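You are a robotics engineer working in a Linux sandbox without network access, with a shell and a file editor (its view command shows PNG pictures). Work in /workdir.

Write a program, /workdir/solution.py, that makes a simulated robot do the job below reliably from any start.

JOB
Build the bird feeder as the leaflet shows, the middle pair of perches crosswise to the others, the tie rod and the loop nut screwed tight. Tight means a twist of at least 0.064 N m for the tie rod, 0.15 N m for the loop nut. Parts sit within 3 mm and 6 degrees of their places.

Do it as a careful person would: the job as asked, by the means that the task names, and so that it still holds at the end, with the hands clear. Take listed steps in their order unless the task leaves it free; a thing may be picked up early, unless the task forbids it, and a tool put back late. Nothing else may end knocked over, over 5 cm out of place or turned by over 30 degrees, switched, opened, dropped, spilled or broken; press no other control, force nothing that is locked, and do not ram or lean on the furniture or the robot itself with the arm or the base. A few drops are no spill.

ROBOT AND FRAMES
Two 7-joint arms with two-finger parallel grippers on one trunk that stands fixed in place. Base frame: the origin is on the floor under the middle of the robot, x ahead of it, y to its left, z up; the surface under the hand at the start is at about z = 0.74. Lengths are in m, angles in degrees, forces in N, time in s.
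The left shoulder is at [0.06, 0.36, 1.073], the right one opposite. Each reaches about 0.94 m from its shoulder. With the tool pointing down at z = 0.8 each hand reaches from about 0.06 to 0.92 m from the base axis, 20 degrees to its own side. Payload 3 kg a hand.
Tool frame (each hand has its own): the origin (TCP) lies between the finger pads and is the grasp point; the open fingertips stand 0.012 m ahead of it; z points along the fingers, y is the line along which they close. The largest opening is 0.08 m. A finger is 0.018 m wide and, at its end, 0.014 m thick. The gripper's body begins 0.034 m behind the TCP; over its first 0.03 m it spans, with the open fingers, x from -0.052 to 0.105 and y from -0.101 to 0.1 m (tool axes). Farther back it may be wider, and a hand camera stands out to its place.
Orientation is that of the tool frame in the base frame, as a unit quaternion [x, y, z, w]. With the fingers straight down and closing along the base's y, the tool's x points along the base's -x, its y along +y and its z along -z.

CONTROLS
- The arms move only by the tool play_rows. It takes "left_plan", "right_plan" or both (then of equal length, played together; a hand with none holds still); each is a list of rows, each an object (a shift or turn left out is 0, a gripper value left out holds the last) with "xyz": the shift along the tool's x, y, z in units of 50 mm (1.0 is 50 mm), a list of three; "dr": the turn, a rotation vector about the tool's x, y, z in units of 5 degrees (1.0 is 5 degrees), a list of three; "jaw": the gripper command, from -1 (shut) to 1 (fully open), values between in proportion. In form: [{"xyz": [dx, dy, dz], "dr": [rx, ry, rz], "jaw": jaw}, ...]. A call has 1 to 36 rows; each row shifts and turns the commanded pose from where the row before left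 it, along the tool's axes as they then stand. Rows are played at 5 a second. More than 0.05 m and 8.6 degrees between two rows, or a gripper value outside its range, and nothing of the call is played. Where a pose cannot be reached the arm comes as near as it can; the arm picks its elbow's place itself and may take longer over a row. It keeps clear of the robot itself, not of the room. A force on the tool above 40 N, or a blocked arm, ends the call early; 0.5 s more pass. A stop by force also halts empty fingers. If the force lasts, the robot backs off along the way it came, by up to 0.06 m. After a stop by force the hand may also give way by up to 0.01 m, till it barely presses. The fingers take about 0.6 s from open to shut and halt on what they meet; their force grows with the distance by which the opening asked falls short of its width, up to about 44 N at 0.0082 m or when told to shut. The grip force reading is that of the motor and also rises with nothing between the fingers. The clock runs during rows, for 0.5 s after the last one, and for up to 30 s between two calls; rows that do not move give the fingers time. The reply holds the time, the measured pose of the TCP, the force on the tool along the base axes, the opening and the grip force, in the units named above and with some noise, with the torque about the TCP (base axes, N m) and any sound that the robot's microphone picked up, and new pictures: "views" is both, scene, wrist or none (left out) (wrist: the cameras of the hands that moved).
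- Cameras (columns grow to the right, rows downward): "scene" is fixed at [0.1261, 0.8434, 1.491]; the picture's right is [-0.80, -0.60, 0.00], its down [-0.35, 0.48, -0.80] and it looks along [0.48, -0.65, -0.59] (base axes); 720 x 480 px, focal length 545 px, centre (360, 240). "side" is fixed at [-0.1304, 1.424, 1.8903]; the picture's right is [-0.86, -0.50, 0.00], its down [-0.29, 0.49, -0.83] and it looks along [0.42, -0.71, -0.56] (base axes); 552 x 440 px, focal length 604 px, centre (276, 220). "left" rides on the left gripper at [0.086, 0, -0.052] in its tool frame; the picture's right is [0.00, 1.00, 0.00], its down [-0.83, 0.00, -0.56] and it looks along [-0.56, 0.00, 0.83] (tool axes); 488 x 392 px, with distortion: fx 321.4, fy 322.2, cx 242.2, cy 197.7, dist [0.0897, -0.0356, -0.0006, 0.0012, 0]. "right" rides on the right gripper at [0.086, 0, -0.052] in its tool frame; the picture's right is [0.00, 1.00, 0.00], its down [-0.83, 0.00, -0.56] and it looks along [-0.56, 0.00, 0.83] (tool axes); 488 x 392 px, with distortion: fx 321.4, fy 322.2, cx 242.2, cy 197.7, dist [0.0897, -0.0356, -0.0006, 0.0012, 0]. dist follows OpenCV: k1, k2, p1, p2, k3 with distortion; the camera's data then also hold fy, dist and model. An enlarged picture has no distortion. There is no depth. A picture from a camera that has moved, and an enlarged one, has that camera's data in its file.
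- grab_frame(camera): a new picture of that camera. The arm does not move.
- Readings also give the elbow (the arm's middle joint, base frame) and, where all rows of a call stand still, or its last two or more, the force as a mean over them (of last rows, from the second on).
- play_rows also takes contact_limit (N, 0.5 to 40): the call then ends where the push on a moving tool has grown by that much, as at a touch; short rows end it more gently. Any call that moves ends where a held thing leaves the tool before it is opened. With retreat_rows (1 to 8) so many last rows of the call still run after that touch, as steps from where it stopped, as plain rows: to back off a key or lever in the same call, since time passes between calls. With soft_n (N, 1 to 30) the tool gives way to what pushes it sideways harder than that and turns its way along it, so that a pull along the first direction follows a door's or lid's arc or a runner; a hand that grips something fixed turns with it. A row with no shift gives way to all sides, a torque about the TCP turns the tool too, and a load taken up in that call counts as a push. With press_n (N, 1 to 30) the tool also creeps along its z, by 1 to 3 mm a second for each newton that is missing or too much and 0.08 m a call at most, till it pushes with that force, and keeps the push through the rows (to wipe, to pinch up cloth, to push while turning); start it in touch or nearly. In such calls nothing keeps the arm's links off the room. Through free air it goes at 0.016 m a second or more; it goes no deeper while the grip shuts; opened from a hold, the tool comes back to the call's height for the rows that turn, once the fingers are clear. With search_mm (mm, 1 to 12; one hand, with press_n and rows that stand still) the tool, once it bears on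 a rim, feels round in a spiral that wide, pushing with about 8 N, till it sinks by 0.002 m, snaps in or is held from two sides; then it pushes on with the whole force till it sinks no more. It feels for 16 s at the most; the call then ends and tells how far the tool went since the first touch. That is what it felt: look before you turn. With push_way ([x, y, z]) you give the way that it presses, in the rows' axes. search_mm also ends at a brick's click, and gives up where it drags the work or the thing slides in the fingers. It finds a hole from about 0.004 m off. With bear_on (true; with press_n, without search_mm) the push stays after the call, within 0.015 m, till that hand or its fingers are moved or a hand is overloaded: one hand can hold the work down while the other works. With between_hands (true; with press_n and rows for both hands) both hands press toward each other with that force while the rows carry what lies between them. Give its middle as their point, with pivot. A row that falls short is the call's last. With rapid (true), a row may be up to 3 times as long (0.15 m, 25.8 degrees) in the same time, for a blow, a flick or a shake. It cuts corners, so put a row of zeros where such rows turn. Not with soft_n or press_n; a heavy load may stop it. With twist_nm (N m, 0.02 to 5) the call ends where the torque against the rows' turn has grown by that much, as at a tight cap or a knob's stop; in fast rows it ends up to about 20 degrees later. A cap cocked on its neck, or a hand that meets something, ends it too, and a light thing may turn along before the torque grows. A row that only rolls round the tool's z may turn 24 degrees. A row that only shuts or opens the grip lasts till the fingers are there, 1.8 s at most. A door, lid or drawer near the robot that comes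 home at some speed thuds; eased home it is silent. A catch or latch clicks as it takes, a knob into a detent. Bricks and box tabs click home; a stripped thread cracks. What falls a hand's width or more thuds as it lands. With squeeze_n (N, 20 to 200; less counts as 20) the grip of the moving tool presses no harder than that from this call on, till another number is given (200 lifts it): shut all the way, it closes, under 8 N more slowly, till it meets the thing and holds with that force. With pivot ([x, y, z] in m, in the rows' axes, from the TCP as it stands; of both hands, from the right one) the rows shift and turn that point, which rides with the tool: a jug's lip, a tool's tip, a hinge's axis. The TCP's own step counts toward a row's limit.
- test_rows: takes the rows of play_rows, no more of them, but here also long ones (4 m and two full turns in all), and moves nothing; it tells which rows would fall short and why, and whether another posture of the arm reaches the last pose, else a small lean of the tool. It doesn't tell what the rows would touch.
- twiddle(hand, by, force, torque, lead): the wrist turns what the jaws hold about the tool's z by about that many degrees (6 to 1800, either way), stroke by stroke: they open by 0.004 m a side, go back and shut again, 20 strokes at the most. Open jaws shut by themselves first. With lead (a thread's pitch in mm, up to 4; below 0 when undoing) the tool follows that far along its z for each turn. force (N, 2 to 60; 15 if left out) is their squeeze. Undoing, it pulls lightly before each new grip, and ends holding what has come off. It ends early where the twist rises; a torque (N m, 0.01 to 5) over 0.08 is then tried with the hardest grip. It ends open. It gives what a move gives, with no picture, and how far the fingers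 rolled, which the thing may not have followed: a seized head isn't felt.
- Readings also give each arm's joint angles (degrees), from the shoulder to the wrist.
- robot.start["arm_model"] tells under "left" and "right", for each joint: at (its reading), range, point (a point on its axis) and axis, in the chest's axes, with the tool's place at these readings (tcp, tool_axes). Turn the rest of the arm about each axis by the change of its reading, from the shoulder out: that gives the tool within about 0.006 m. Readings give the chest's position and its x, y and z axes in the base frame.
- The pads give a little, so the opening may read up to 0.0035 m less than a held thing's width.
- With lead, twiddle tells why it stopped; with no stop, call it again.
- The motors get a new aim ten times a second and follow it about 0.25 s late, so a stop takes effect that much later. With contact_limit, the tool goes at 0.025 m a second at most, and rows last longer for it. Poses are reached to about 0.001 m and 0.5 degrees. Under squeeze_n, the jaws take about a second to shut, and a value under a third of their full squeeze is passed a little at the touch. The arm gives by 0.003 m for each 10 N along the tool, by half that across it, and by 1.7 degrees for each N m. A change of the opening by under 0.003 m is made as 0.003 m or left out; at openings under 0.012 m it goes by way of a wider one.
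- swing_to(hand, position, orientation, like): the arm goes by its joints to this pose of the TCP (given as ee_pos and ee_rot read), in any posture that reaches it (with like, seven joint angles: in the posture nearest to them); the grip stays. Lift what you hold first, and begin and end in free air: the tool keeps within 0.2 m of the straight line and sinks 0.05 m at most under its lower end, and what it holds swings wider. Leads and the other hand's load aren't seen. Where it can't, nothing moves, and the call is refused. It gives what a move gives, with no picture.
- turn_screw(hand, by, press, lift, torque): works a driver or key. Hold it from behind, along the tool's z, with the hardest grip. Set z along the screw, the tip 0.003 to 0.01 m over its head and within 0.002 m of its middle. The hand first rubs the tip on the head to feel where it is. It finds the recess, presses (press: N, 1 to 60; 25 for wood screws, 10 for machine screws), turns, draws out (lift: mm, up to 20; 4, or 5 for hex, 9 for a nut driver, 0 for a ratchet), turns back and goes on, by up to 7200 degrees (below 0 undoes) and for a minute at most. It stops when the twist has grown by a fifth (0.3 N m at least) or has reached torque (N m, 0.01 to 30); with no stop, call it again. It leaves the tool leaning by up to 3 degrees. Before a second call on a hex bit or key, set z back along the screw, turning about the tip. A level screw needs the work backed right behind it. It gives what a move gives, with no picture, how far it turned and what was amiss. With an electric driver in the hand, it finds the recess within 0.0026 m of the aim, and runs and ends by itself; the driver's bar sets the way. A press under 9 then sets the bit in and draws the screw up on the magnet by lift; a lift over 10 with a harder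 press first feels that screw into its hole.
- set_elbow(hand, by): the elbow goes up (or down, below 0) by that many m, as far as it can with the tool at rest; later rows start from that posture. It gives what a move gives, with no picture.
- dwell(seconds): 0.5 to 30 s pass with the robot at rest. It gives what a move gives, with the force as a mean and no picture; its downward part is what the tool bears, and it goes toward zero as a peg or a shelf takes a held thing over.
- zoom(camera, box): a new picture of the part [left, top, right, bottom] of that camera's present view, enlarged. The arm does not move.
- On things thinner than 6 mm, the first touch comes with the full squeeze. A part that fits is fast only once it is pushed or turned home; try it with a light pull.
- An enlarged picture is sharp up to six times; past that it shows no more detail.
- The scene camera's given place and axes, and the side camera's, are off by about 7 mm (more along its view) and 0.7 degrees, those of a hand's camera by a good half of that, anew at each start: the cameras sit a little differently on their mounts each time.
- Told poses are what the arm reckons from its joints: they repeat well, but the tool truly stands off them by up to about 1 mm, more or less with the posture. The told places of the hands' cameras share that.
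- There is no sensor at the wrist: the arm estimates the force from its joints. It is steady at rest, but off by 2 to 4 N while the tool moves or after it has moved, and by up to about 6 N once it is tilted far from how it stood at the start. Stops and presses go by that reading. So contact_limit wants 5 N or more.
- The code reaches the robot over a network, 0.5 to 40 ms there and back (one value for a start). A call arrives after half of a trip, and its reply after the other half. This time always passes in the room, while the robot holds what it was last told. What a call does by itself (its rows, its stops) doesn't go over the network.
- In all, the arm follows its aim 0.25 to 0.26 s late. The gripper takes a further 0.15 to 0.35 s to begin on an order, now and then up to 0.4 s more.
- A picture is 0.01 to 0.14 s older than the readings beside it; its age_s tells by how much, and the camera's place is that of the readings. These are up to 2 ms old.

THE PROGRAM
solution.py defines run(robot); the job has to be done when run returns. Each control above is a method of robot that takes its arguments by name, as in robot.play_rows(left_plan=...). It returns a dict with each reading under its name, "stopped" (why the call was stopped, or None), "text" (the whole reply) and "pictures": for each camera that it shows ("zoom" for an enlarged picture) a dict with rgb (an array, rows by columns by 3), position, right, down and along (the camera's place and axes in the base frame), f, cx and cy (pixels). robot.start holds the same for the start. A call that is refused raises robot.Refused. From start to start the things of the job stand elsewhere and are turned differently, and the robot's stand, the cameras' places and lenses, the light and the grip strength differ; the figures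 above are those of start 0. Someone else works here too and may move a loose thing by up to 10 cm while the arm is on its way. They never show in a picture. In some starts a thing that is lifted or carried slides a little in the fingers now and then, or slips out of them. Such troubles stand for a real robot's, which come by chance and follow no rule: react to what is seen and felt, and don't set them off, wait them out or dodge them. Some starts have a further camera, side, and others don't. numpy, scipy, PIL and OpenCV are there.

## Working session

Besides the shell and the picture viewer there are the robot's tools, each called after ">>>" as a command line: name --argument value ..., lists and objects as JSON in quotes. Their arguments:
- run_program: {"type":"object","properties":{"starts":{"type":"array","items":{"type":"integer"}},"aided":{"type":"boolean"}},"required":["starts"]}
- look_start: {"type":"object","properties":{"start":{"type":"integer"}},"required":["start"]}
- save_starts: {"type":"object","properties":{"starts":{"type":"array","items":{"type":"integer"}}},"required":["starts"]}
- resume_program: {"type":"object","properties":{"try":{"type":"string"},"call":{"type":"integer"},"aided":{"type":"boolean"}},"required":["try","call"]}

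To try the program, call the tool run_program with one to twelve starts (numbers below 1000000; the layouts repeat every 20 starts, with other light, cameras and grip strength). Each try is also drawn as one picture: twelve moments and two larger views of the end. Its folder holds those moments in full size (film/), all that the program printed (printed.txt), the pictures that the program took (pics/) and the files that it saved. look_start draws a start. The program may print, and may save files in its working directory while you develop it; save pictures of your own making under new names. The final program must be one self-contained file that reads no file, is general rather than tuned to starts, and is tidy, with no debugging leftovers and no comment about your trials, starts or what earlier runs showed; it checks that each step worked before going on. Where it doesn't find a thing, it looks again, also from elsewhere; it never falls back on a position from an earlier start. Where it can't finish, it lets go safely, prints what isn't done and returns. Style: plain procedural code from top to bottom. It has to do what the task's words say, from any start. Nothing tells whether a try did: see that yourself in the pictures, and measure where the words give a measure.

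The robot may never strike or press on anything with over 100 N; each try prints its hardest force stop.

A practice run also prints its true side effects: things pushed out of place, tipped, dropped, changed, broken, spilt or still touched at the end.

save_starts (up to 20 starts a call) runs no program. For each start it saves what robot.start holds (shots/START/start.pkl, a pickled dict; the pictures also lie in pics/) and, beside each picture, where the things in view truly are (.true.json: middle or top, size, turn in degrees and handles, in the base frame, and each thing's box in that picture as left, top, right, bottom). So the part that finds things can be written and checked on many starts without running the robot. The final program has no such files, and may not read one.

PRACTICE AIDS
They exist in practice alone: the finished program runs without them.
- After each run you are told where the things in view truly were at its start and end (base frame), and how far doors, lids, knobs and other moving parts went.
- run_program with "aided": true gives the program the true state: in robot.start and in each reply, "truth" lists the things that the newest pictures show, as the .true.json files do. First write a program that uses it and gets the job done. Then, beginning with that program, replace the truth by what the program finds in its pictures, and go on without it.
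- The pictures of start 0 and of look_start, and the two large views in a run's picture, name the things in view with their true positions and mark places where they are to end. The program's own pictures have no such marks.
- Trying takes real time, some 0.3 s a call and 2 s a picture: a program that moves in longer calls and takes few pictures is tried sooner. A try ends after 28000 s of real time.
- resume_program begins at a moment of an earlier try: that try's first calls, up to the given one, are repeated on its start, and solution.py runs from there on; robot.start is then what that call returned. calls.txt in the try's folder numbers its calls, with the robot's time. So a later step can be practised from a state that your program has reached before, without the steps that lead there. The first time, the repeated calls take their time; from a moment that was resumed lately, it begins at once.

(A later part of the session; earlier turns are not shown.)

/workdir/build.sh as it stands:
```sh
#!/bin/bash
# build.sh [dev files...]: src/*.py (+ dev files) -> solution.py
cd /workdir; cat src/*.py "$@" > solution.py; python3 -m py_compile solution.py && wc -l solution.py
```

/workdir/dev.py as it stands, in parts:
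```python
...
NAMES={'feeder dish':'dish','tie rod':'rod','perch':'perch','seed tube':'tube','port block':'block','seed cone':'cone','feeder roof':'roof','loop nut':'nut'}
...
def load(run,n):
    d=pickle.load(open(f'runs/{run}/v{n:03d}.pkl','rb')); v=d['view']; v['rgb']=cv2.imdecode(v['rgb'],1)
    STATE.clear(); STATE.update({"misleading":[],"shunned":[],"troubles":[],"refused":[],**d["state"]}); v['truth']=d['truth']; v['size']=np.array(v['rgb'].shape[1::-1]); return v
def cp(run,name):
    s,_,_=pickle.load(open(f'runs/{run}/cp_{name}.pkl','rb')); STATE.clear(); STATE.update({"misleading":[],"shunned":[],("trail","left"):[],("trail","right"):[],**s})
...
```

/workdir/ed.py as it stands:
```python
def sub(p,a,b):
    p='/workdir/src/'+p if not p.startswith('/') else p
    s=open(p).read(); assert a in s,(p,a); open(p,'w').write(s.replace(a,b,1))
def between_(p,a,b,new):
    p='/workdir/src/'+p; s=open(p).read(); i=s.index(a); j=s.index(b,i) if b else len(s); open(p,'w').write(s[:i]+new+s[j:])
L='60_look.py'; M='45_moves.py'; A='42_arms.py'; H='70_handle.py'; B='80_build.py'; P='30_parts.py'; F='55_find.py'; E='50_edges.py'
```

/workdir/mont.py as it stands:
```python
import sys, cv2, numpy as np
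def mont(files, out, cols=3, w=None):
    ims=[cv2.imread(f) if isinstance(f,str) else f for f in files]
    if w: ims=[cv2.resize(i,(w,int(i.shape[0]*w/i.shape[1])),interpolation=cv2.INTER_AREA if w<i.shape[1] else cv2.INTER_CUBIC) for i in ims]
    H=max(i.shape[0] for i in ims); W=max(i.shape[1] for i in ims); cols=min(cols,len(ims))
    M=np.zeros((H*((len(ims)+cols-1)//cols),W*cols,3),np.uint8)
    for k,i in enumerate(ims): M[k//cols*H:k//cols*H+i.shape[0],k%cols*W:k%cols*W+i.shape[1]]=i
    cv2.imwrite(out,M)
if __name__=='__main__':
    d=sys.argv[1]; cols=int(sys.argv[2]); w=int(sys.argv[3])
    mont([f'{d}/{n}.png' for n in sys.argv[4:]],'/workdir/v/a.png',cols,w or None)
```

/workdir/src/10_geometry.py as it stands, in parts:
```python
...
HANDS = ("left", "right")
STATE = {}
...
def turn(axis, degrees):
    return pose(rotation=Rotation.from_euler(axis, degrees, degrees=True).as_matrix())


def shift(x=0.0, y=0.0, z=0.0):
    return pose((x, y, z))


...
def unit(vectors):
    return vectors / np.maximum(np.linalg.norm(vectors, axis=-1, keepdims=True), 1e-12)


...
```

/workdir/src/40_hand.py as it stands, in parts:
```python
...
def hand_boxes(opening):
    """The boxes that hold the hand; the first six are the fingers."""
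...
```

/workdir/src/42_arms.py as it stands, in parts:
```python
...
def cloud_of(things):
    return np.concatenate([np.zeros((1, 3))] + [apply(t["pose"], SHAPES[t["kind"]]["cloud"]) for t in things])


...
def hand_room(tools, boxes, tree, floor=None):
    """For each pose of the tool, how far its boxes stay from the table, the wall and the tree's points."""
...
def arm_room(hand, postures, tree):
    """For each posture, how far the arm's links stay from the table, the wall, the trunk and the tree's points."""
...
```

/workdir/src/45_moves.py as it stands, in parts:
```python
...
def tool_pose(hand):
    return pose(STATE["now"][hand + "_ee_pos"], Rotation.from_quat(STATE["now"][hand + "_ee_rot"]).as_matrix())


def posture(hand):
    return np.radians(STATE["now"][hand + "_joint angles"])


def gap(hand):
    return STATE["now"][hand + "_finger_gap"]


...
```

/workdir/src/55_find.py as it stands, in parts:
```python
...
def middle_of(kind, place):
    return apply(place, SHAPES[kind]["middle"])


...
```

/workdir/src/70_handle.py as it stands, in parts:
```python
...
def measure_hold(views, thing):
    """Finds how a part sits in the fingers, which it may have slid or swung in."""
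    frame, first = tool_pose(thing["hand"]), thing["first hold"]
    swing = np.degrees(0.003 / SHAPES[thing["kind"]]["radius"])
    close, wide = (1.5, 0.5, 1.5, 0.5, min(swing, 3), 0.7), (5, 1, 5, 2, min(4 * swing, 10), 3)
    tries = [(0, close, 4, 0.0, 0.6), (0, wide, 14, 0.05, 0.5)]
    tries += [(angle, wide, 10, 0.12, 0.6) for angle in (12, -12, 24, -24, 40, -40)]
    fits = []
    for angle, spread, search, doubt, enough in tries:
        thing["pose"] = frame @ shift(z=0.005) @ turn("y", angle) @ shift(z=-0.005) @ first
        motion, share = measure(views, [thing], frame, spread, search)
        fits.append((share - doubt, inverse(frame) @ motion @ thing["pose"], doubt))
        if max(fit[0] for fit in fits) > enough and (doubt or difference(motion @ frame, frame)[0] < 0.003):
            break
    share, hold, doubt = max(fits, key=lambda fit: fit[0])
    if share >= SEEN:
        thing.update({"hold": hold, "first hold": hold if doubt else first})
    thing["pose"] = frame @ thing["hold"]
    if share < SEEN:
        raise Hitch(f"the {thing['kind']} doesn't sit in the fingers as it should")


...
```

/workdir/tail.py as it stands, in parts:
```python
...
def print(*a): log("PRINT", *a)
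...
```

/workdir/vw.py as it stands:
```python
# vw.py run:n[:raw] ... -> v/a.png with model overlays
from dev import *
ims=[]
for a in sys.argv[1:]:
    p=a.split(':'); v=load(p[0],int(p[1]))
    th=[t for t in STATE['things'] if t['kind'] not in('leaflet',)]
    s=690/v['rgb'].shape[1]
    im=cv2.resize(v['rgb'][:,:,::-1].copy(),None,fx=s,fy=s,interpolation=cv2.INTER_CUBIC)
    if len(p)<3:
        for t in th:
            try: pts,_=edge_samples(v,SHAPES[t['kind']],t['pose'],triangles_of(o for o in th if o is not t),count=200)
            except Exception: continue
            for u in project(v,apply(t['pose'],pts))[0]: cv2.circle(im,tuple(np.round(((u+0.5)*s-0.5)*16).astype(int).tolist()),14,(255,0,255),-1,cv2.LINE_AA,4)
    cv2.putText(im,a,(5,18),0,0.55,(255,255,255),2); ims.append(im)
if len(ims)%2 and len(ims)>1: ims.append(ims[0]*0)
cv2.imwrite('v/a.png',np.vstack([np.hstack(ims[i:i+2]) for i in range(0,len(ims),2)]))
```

```bash
cd /workdir && awk '/STEP 2 block/,/STEP 4/' runs/042_start6/log.txt | grep -v "  fit " | cut -c1-200 | head -50; echo ......; awk '/STEP 5 tube/,/STEP 7/' runs/042_start6/log.txt | cut -c1-200 | head -60
```

```text
[340s c181 v41] STEP 2 block
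[348s c186 v42]   looked block [('block', 0.48, 'err [-0.1  0.  -0.1] lean 0.1/0 yaw 18.8/18.0')]
[357s c191 v43]   sharpen right block err [-0.1 -0.1  0.1] lean 0.1/0 yaw 18.4/18.0
[359s c193 v43]   ! play_rows stopped in row 9 (right hand): the force on the tool changed by as much as was asked; the  
[361s c194 v43]   ! play_rows stopped in row 3 (right hand): the force on the tool changed by as much as was asked; the  
[362s c194 v43] PRINT Fitting the block: the hand can't get to the block.
[362s c194 v43] checkpoint h1 cpu 76 real 640
[378s c201 v45]   located err [-0.4  1.5  0. ] lean 0.0/0 yaw 56.9/-33.0
[380s c203 v46]   looked block [('block', 0.46, 'err [-0.1  0.2 -0.1] lean 0.1/0 yaw 65.0/-115.0')]
[386s c206 v47]   sharpen left block err [ 0.1  0.7 -1.1] lean 0.3/0 yaw -115.0/-115.0
[393s c210 v47]   grasp left block 0.058
[395s c212 v48]   hold err [ 0.9  0.2 -1.3] lean 0.3/0 yaw -114.8/-115.0
[399s c216 v49]   hold err [ 1.2  0.3 -0.3] lean 0.3/0 yaw -122.9/-123.0
[399s c217 v50]   rod top [0.6217 0.2566 1.0401] axis [0.622  0.2572]
[411s c220 v51]   hold err [ 0.4  0.2 -0.6] lean 0.1/0 yaw -123.0/-123.0
[411s c220 v51]   support err [-0.3  0.8 -1.1] lean 0.0/0 yaw 57.3/-33.0
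[412s c222 v52]   hold err [ 0.1 -0.1 -0.7] lean 0.0/0 yaw -122.5/-123.0
[412s c222 v52]   support err [-0.3  0.7 -1.1] lean 0.0/0 yaw 57.5/-33.0
[419s c229 v52]   descend True [0.4 0.  0.2] [1.9, -1.8, 1.0]
[423s c233 v53]   seated True err [ 0.   0.6 -0.8] lean 0.1/0 yaw 57.7/-123.0
[423s c233 v53] checkpoint s3 cpu 84 real 742
[423s c233 v53] STEP 3 perch
[433s c237 v54]   looked perch [('perch', 0.84, 'err [ 0.7 -0.2 -1.2] lean 2.0/2 yaw 163.5/163.0'), ('perch', 0.75, 'err [ 0.9  0.4 -0.9] lean 2.0/2 yaw 163.0/163.0')]
[439s c240 v55]   sharpen right perch err [ 0.2  0.1 -0.1] lean 1.7/2 yaw 163.6/163.0
[444s c243 v55]   grasp right perch 0.0132
[447s c245 v56]   hold err [-0.5 -0.2 -0.5] lean 0.5/2 yaw 163.2/164.0
[452s c247 v56]   watcher left [0.3132 0.4481 0.9065] perch way -122
[454s c250 v58]   hold err [-0.2 -1.2 -1.1] lean 0.4/2 yaw -122.2/-122.0
[454s c250 v58]   support err [0.2 0.8 0.1] lean 0.0/0 yaw 57.3/-123.0
[455s c253 v60]   hold err [-0.6 -0.7  0.1] lean 2.2/2 yaw -122.3/-122.0
[455s c253 v60]   support err [-0.2  0.4 -0.5] lean 0.0/0 yaw 57.4/-123.0
[456s c256 v62]   hold err [-0.4 -0.9 -0.9] lean 2.0/0 yaw -122.8/-122.0
[456s c256 v62]   support err [-0.2  0.5 -0.4] lean 0.0/0 yaw 57.5/-123.0
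[462s c263 v62]   ! play_rows stopped in row 4 (right hand): the force on the tool changed by as much as was asked; the  
[463s c264 v62]   ! play_rows stopped in row 4 (right hand): the force on the tool changed by as much as was asked; the  
[464s c264 v62]   descend False [ 0.9 -0.5  8.4] [1.4, 1.0, -0.9]
[464s c264 v62] PRINT Fitting the perch: the perch doesn't go into its seat.
[464s c264 v62] checkpoint h2 cpu 89 real 801
[466s c266 v63]   hold err [-0.3 -0.2  0.6] lean 1.5/2 yaw -122.3/-122.0
[472s c269 v63]   watcher left [0.3137 0.4491 0.9067] perch way -122
[474s c272 v65]   hold err [-0.2 -0.4 -0.3] lean 0.3/1 yaw -122.4/-122.0
[474s c272 v65]   support err [ 0.4 -0.   0. ] lean 0.0/0 yaw 56.8/-123.0
[475s c275 v67]   hold err [0.4 0.1 0.2] lean 0.4/1 yaw -123.4/-123.0
[475s c275 v67]   support err [ 0.3 -0.  -0.1] lean 0.0/0 yaw 57.0/-123.0
[482s c282 v67]   descend True [0.6 0.5 0.1] [0.8, 0.2, 3.1]
[487s c287 v69]   seated True err [ 0.1 -0.6  0.3] lean 5.1/5 yaw -123.1/-123.0
[487s c287 v69] checkpoint s4 cpu 92 real 839
[487s c287 v69] STEP 4 perch
......
[564s c336 v80] STEP 5 tube
[574s c341 v81]   looked tube [('tube', 0.78, 'err [-1.4  0.1  0.8] lean 0.2/0 yaw 64.6/154.0')]
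[583s c346 v82]     fit tube [81, 82] 0.84 [ 0.5 -0.2 -0.9] [ 0.1 -0.2 -0.1]
[583s c346 v82]     fit tube [82] 0.83 [-0. -0.  0.] [ 0. -0. -0.]
[583s c346 v82]   sharpen right tube err [-0.9 -0.1 -0.1] lean 0.2/0 yaw 154.5/154.0
[590s c350 v82]   grasp right tube 0.05
[592s c352 v83]     fit tube [83] 0.85 [ 0.8  0.2 -0.4] [ 0.1 -0.3 -0.1]
[592s c352 v83]   hold err [-0.6 -0.2 -0.6] lean 0.2/0 yaw 154.3/154.0
[598s c356 v84]     fit tube [84] 0.85 [ 0.7  0.2 -0.5] [ 0.  -0.7 -0.2]
[598s c356 v84]   hold err [-0.   0.4 -0.2] lean 0.3/0 yaw 86.4/86.0
[598s c357 v85]     fit rod [84, 85] 0.55 [ 0.  -1.   0.7] [-0.3 -0.1 -0. ]
[598s c357 v85]   rod top [0.6188 0.257  1.0408] axis [0.619  0.2564]
[610s c360 v86]     fit block [86] 0.77 [-1.6 -0.3  0.3] [ 0.  -0.  -0.2]
[610s c360 v86]     fit tube [86] 0.76 [ 0.6  0.2 -0.5] [ 0.1 -0.6  0.1]
[610s c360 v86]   hold err [ 0.  -0.  -0.1] lean 0.2/0 yaw 85.9/86.0
[610s c360 v86]   support err [ 0.5 -0.1  0.1] lean 0.0/0 yaw -93.6/86.0
[611s c361 v86] TEST offset 0.0021000000000000003 3.735004599267865
[617s c367 v86]   descend True [ 0.1 -1.   0. ] [2.2, 2.2, 3.7]
[621s c371 v87]     fit block [87] 0.74 [ 0.6 -0.6  1.2] [ 0.1 -0.1  0.2]
[621s c371 v87]     fit block [87] 0.64 [ 0.5 -0.  -0.1] [ 0.  -0.5 -0. ]
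[621s c371 v87]     fit tube [87] 0.90 [ 1.8 -0.6 -1. ] [ 0.   0.1 -0. ]
[621s c371 v87]     fit tube [87] 0.89 [ 0.4 -0.9 -1. ] [0.1 0.1 0.1]
[621s c371 v87]   seated True err [ 0.8  0.1 -0.9] lean 0.1/0 yaw -93.6/86.0
[621s c371 v87] checkpoint s6 cpu 105 real 1025
[621s c371 v87] STEP 6 block
[629s c375 v88]   looked block [('block', 0.49, 'err [-1.  -0.2 -0.1] lean 0.0/0 yaw 113.5/-67.0')]
[636s c378 v89]     fit block [88, 89] 0.81 [ 0.9  0.2 -0.7] [ 0.3 -0.1 -0.1]
[636s c378 v89]     fit block [89] 0.96 [-0. -0.  0.] [ 0. -0. -0.]
[636s c378 v89]   sharpen left block err [-0.   0.  -0.8] lean 0.3/0 yaw 113.5/-67.0
[642s c381 v89]   grasp left block 0.058
[645s c383 v90]     fit block [90] 0.37 [1.8 0.3 0.9] [-0.   0.5  0.2]
[645s c383 v90]     fit block [90] 0.27 [3.  0.4 3.7] [0.5 2.8 0.9]
[645s c383 v90]     fit block [90] 0.21 [2.6 0.5 3.6] [ 0.9 -6.   1.1]
[645s c383 v90]     fit block [90] 0.32 [2.7 0.4 3.6] [ 0.4 12.5  0.1]
[645s c383 v90]     fit block [90] 0.20 [1.7 0.1 3.1] [ -0.3 -12.3   0.2]
[645s c383 v90]     fit block [90] 0.18 [-5.8  2.8 -4.5] [-2.5  0.1 -2. ]
[645s c383 v90]     fit block [90] 0.14 [-0.   0.1 -4. ] [ 0.3 15.   0.5]
[645s c383 v90]     fit block [90] 0.21 [4.2 0.2 4.2] [ 1.6 24.3  0.5]
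[645s c383 v90]   hold err [ 0.1 -0.3 14.4] lean 1.0/0 yaw 113.4/-67.0
[651s c387 v91]     fit block [91] 0.36 [ 2.2 -0.   1.2] [0.1 0.5 0.3]
[651s c387 v91]     fit block [91] 0.28 [1.4 0.1 3.3] [0.7 6.8 1.1]
[651s c387 v91]     fit block [91] 0.22 [ 2.7  0.4 -0.1] [-1.   0.6 -0.3]
[651s c387 v91]     fit block [91] 0.28 [1.7 0.1 2.8] [ 0.5 14.4  0.9]
[651s c387 v91]     fit block [91] 0.18 [3.7 1.7 3.7] [-0.1 12.4 -2.8]
[651s c387 v91]     fit block [91] 0.21 [-5.  -2.5 -6. ] [ 2.6 -0.1  1.3]
[651s c387 v91]     fit block [91] 0.19 [ 6.8 -2.   4.3] [1.9 0.6 1.5]
[651s c387 v91]     fit block [91] 0.33 [4.1 1.9 5. ] [ -2.1 -22.2  -1.7]
[651s c387 v91]   hold err [ 0.2  1.3 13.7] lean 0.2/1 yaw 176.1/-4.0
[651s c388 v92]     fit rod [91, 92] 0.52 [-0.3  0.7 -0.9] [ 0.1  0.2 -0. ]
[651s c388 v92]   rod top [0.6183 0.2594 1.0395] axis [0.6185 0.2587]
[663s c391 v93]     fit tube [93] 0.36 [-0.8  0.  -3.3] [-0.1 -0.2 -0.2]
[663s c391 v93] PRINT Fitting the block: the tube isn't where it was seen.
[663s c391 v93] checkpoint h3 cpu 113 real 1102
[670s c393 v94]     fit block [94] 0.39 [2.2 0.1 1.4] [0.1 1.7 0.5]
[670s c393 v94]     fit block [94] 0.33 [4.  0.2 3.9] [0.3 1.8 0.7]
[670s c393 v94]     fit block [94] 0.28 [4.1 0.2 3.8] [ 0.4 -8.2  0.7]
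[670s c393 v94]     fit block [94] 0.33 [3.  0.2 4.1] [ 0.3 13.6  0.7]
[670s c393 v94]     fit block [94] 0.18 [4.4 0.8 3.5] [ 0.3 12.7 -1.5]
[670s c393 v94]     fit block [94] 0.23 [-5.6 -2.1 -6.6] [2.7 1.5 0.1]
[670s c393 v94]     fit block [94] 0.23 [ 5.  -0.9  4.4] [0.7 2.7 0.5]
```

```bash
cd /workdir && python3 - <<'EOF'
from ed import *
sub(H,'''    tries = [(0, close, 4, 0.0, 0.6), (0, wide, 14, 0.05, 0.5)]
    tries += [(angle, wide, 10, 0.12, 0.6) for angle in (12, -12, 24, -24, 40, -40)]
    fits = []
    for angle, spread, search, doubt, enough in tries:
        thing["pose"] = frame @ shift(z=0.005) @ turn("y", angle) @ shift(z=-0.005) @ first
''','''    slips = [shift(*-length * unit(frame[2, :3] * (1, 0, 1))) for length in (0.008, 0.015)]
    slips += [shift(z=0.005) @ turn("y", angle) @ shift(z=-0.005) for angle in (12, -12, 24, -24, 40, -40)]
    tries = [(np.eye(4), close, 4, 0.0, 0.6), (np.eye(4), wide, 14, 0.05, 0.5)]
    fits = []
    for slip, spread, search, doubt, enough in tries + [(slip, wide, 10, 0.12, 0.6) for slip in slips]:
        thing["pose"] = frame @ slip @ first
''')
EOF
cat > t79.py <<'EOF'
from dev import *
import re, multiprocessing as mp
def err(v,thing):
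    m = middle_of(thing["kind"], thing["pose"]); c = [t for t in v["truth"] if NAMES.get(t["name"]) == thing["kind"]]
    return np.round((m-min(c, key=lambda t: np.linalg.norm(m - t["centre"]))['centre'])*1000,1) if c else None
def one(a):
    run,n,old=a; v=load(run,n); out=[]
    for t in filter(None,map(held_by,HANDS)):
        if np.linalg.norm(v['pose'][:3,3]-tool_pose(t['hand'])[:3,3])>0.11: continue
        try: measure_hold([v],t); e=err(v,t)
        except Hitch: e='hitch'
        out.append((run,n,t['kind'],old,e))
    return out
jobs=[]
for f in sorted(glob.glob('runs/0*/log.txt')):
    if f<'runs/033': continue
    L=open(f).read().split('\n')
    for k,l in enumerate(L):
        m=re.search(r'v(\d+)\]   hold err \[(.*?)\]',l)
        if m and (np.abs(np.array(m[2].split(),float)).max()>3 or all(' fit ' in x for x in L[k-4:k])): jobs.append((f.split('/')[1],int(m[1]),np.array(m[2].split(),float)))
print(len(jobs))
with mp.Pool(4) as p:
    for r in sum(p.map(one,jobs),[]):
        if isinstance(r[4],str) or r[4] is None or np.abs(r[4]-r[3]).max()>1.5 or np.abs(r[4]).max()>3: print(*r)
EOF
time python3 t79.py | tail -70
```

```text
104
033_start55 22 rod [ 0.3  1.4 23.8] [ 0.2  1.4 23.8]
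033_start55 24 rod [-1.2  3.6 21.3] [-1.5  1.9 22.2]
033_start55 41 rod [-31.7   1.7   1.4] [-31.7   1.7   1.4]
033_start55 44 rod [ 1.2 -0.8 34.4] [ 1.3 -0.8 34.4]
033_start55 47 rod [ 1.7 -0.3 34.7] [ 1.7 -0.3 34.7]
033_start55 49 rod [-0.5  0.2 31.5] [ 2.1  1.  31.7]
033_start55 52 rod [-1.8  0.2 31.6] [-0.4  0.5 31.6]
033_start55 55 rod [-2.2  0.1 31.6] [ 0.3  0.9 31.7]
033_start55 58 rod [-1.8  0.8 31.6] [-0.1  1.3 31.7]
033_start55 62 rod [ 1.8 -0.6 32.3] [ 1.8 -0.6 32.3]
033_start55 64 rod [ 4.2  3.8 31.7] [ 5.4  4.7 32. ]
033_start55 67 rod [-1.8 -0.2 28.3] [-1.9 -0.3 32. ]
033_start55 70 rod [-2.6 -0.7 28.1] [-3.3 -1.4 28.1]
033_start55 73 rod [-2.3 -1.5 27.3] [-2.7 -1.8 28. ]
033_start55 77 rod [-3.1 -0.5 29.8] [-3.1 -0.5 29.8]
033_start55 79 rod [-0.3 -3.4 27. ] [-1.  -4.5 28.1]
033_start55 82 rod [-0.7 -1.1 27. ] [-1.  -1.9 28. ]
033_start55 85 rod [-0.2 -1.6 27.1] [-0.6 -2.4 28.2]
033_start55 88 rod [ 0.1 -0.9 27.3] [ 0.1 -1.  27.9]
033_start55 92 rod [-0.3 -0.5 27.9] [-0.4 -0.5 27.9]
033_start55 94 rod [-0.8  0.7 28.4] [ 0.3  0.6 28.4]
033_start55 97 rod [-0.7  0.5 28.1] [ 0.7  0.4 28.4]
033_start55 100 rod [-0.6  0.8 28.2] [ 1.1  0.3 28.2]
033_start55 103 rod [-0.1  0.3 27.9] [ 0.7  0.1 28.1]
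033_start55 107 rod [ 1.5 -0.5 28. ] [ 1.5 -0.5 28. ]
033_start55 109 rod [-0.3 -0.1 27.9] [ 0.7  0.1 28.2]
033_start55 112 rod [-0.7  0.  23.8] [ 0.   0.2 28.2]
033_start55 115 rod [ 0.2  0.2 24.2] [-0.7  0.5 24.6]
033_start55 118 rod [-0.8 -0.1 23.2] [-0.8 -0.  23.5]
033_start55 122 rod [ 2.7 -0.  23.3] [ 2.7 -0.  23.3]
033_start55 124 rod [-1.2  0.8 23.1] [ 1.6  0.2 23.8]
033_start55 127 rod [ 0.1  0.4 24.5] [ 2.8 -0.2 24.2]
033_start55 130 rod [-0.1  0.8 23.7] [ 2.3  0.4 24.1]
033_start55 133 rod [ 0.1  0.1 23.6] [ 2.9 -0.5 23.5]
033_start55 137 rod [ 2.8  0.3 23.7] [ 2.7  0.3 23.5]
033_start55 139 rod [-0.8  1.6 26. ] [-0.7  1.5 26.1]
033_start55 142 rod [-0.8  0.8 23.9] [ 0.5 -0.3 24.1]
033_start55 145 rod [-1.3  1.4 22.8] [ 0.7 -0.5 23.2]
033_start55 148 rod [-1.   1.  23.1] [-0.   0.2 22.9]
033_start55 152 rod [ 3.7 -0.1 22.8] [ 3.9 -0.2 22.8]
033_start55 154 rod [-1.3  1.2 23.6] [ 0.1  0.  23.5]
033_start55 157 rod [-1.3  1.5 22.6] [-0.3  0.8 22.7]
033_start55 160 rod [-0.8  1.4 22.7] [-0.2  1.1 22.5]
033_start55 163 rod [-0.8  1.8 23.4] [ 0.3  0.9 23.3]
034_start41 20 rod [-1.7 -0.6  7. ] [-1.7 -0.6  6.9]
034_start41 22 rod [0.1 0.2 7. ] [0.1 0.3 6.8]
034_start45 20 rod [ 0.1 -1.7  6.6] [ 0.2 -1.6  6.6]
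034_start45 22 rod [0.1 0.4 7. ] [0.1 0.4 6.6]
035_start34 20 rod [-0.6  0.2 24.4] [-0.7  0.1 24.4]
035_start34 44 rod [-0.1 -8.3 -0.1] [-0.2 -8.3 -0.4]
035_start34 47 rod [-0.4 -0.4  8.4] [-0.3 -0.4  8.4]
035_start34 49 rod [-0.1 -0.5  8.7] [-0.1 -0.4  8.6]
035_start36 20 rod [-1.5 -1.5 14.4] [-1.5 -1.5 14.4]
035_start36 22 rod [ 0.3  1.9 13. ] [ 0.6  2.2 13.9]
035_start41 20 rod [-2.1 -1.7 23.6] [-2.2 -1.7 23.7]
037_start72 96 perch [-6.3  3.  -2. ] [-6.3  3.  -1.9]
037_start72 181 tube [ 3.2  1.8 -0.3] [ 3.2  1.8 -0.3]
042_start13 120 block [-0.4  0.6 13.7] [ 0.4 -0.6  0.3]
042_start19 184 tube [ 0.6  1.2 -3.8] [ 0.6  1.2 -3.8]
042_start3 33 rod [-3.7 -0.2 37. ] [-3.7 -0.2 37. ]
042_start6 90 block [ 0.1 -0.3 14.4] [ 0.4 -0.2 -1.2]
042_start6 91 block [ 0.2  1.3 13.7] [ 0.4  1.3 -1.3]
042_start6 94 block [ 1.3  1.4 53.2] [ 0.7  1.3 -1.2]
042_start6 95 block [ 1.2  1.3 53.2] [ 1.2  1.3 53.2]
real	0m9.958s
user	0m18.861s
sys	0m0.506s
```

```bash
cd /workdir && cat > t80.py <<'EOF'
from dev import *
cp('042_start6','h1'); h='right'; print(tool_pose(h), gap(h), STATE['now']['right_ft_force'], np.degrees(posture(h)))
for t in STATE['things']:
    tr=cKDTree(cloud_of([t])); r=[hand_room(tool_pose(h)[None],[b],tr)[0] for b in hand_boxes(gap(h))]; a=arm_room(h,posture(h)[None],tr)[0]
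    if min(r)<.02 or a<.025: print(t['kind'],t['pose'][:3,3],np.round(r,3),a)
EOF
python3 t80.py; python3 vw.py 042_start6:43; (for n in 0 2 4 6 8 10 12 14 16 18; do echo $n; done | xargs -P4 -n1 python3 t13.py) 2>&1 | sed 's/\[[^]]*\]//g' | cut -c1-260
```

```text
[[ 0.2534 -0.9497 -0.1838  0.6349]
 [-0.7563 -0.3129  0.5745  0.0466]
 [-0.6031 -0.0065 -0.7976  0.788 ]
 [ 0.      0.      0.      1.    ]] 0.0718 [1.1, 0.5, 1.0] [  19.1   50.1   12.6   90.9   42.8   41.9 -114.7]
perch [ 0.7488 -0.0806  0.7619] [0.025 0.025 0.025 0.025 0.025 0.025 0.025 0.025 0.025 0.025 0.025 0.014] 0.025
block [0.6259 0.0719 0.7401] [0.006 0.016 0.024 0.008 0.017 0.025 0.025 0.025 0.025 0.025 0.025 0.025] 0.025
4 ro:R(0.7) co:L(1.6) bl:L(2.4) pe:R(2.7) pe:R150(3.9) tu:L(1.4) bl:L(1.3) pe:R(3.0) pe:R180(4.2) tu:L(1.3) bl:L(2.2) pe:relay(0.9) pe:relay(1.6) tu:L(1.1) ro:L(1.3) nu:handr(0.2) 24s
2 ro:R(0.7) co:L(1.9) bl:L(2.2) pe:R(2.2) pe:L180(3.6) tu:L(1.3) bl:L(1.5) pe:L(2.3) pe:L180(3.5) tu:L(1.6) bl:L(1.8) pe:R(2.8) pe:NONE060(2.0) tu:L(1.7) ro:L(0.9) nu:handr(0.2) 25s
6 ro:handr(0.2) co:L(1.6) bl:L(1.7) pe:L(2.1) pe:R(2.2) tu:L(1.4) bl:R(1.3) pe:R(2.4) pe:R90(3.4) tu:L(1.4) bl:L(1.4) pe:relay(1.0) pe:relay(1.3) tu:L(1.1) ro:L(1.0) nu:handr(0.2) 30s
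0 ro:R(0.7) co:relay(0.8) bl:R(2.4) pe:L(2.2) pe:R(2.4) tu:L(1.3) bl:L(1.5) pe:L(2.9) pe:R60(3.5) tu:L(1.4) bl:L(1.6) pe:relay(0.8) pe:relay(0.9) tu:L(1.1) ro:L(0.9) nu:handl(0.2) 37s
8 ro:R(0.7) co:L(1.8) bl:L(2.0) pe:R(2.2) pe:R150(3.3) tu:R(1.3) bl:L(1.7) pe:R(2.5) pe:R90(3.4) tu:L(1.3) bl:L(2.7) pe:R(2.2) pe:NONE0(1.1) tu:L(0.9) ro:R(1.1) nu:handr(0.2) 22s
12 ro:R(0.8) co:L(1.6) bl:L(2.9) pe:L120(3.5) pe:R(2.8) tu:L(1.7) bl:L(2.7) pe:R(3.1) pe:R120(4.2) tu:L(1.3) bl:L(1.7) pe:L(2.1) pe:relay(1.9) tu:L(1.3) ro:R(1.8) nu:handr(0.3) 23s
10 ro:R(0.9) co:relay(0.9) bl:R(2.0) pe:R60(3.4) pe:R180(3.4) tu:L(1.6) bl:L(1.6) pe:R(2.1) pe:R180(3.4) tu:L(1.3) bl:L(1.6) pe:NONE10(0.8) pe:relay(1.2) tu:L(1.0) ro:L(1.0) nu:handr(0.2) 38s
14 ro:R(1.2) co:L(1.7) bl:L(2.3) pe:R(2.8) pe:R150(3.9) tu:L(1.8) bl:L(1.8) pe:R90(3.9) pe:R180(3.9) tu:L(1.6) bl:R(2.0) pe:relay(0.9) pe:relay(1.8) tu:L(1.5) ro:L(1.4) nu:handr(0.3) 26s
16 ro:R(0.7) co:L(2.7) bl:L(1.6) pe:L(2.2) pe:R(2.5) tu:L(1.4) bl:L(1.4) pe:L(2.4) pe:R60(3.6) tu:L(1.4) bl:R(2.1) pe:relay(0.8) pe:relay(0.9) tu:L(0.9) ro:R(1.1) nu:handr(0.2) 18s
18 ro:R(0.8) co:L(1.8) bl:R(2.8) pe:L(2.4) pe:R(2.5) tu:L(1.8) bl:L(1.6) pe:L(2.4) pe:R(3.4) tu:L(1.4) bl:L(3.8) pe:relay(0.9) pe:NONE0(0.9) tu:L(1.2) ro:L(1.0) nu:handl(0.2) 15s
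```

View /workdir/v/a.png

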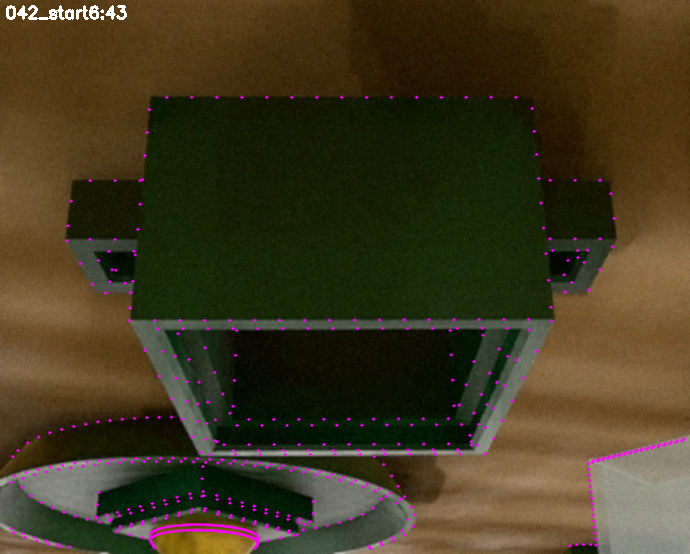

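```bash
cd /workdir && ./build.sh && awk 'length>120{print FILENAME": "FNR}' solution.py; python3 -m pyflakes solution.py 2>&1 | head; python3 - <<'EOF'
import ast,re
s=open('/workdir/solution.py').read(); t=ast.parse(s)
names=[n.name for n in t.body if isinstance(n,(ast.FunctionDef,ast.ClassDef))]+[x.id for n in t.body if isinstance(n,ast.Assign) for y in n.targets for x in ast.walk(y) if isinstance(x,ast.Name)]
print([n for n in names if len(re.findall(r'\b'+n+r'\b',s))<2])
EOF
md5sum solution.py
```

```text
2645 solution.py
python3.13: No module named pyflakes
['run']
4270bffba4c8655a0b8feac723a547c2  solution.py
```

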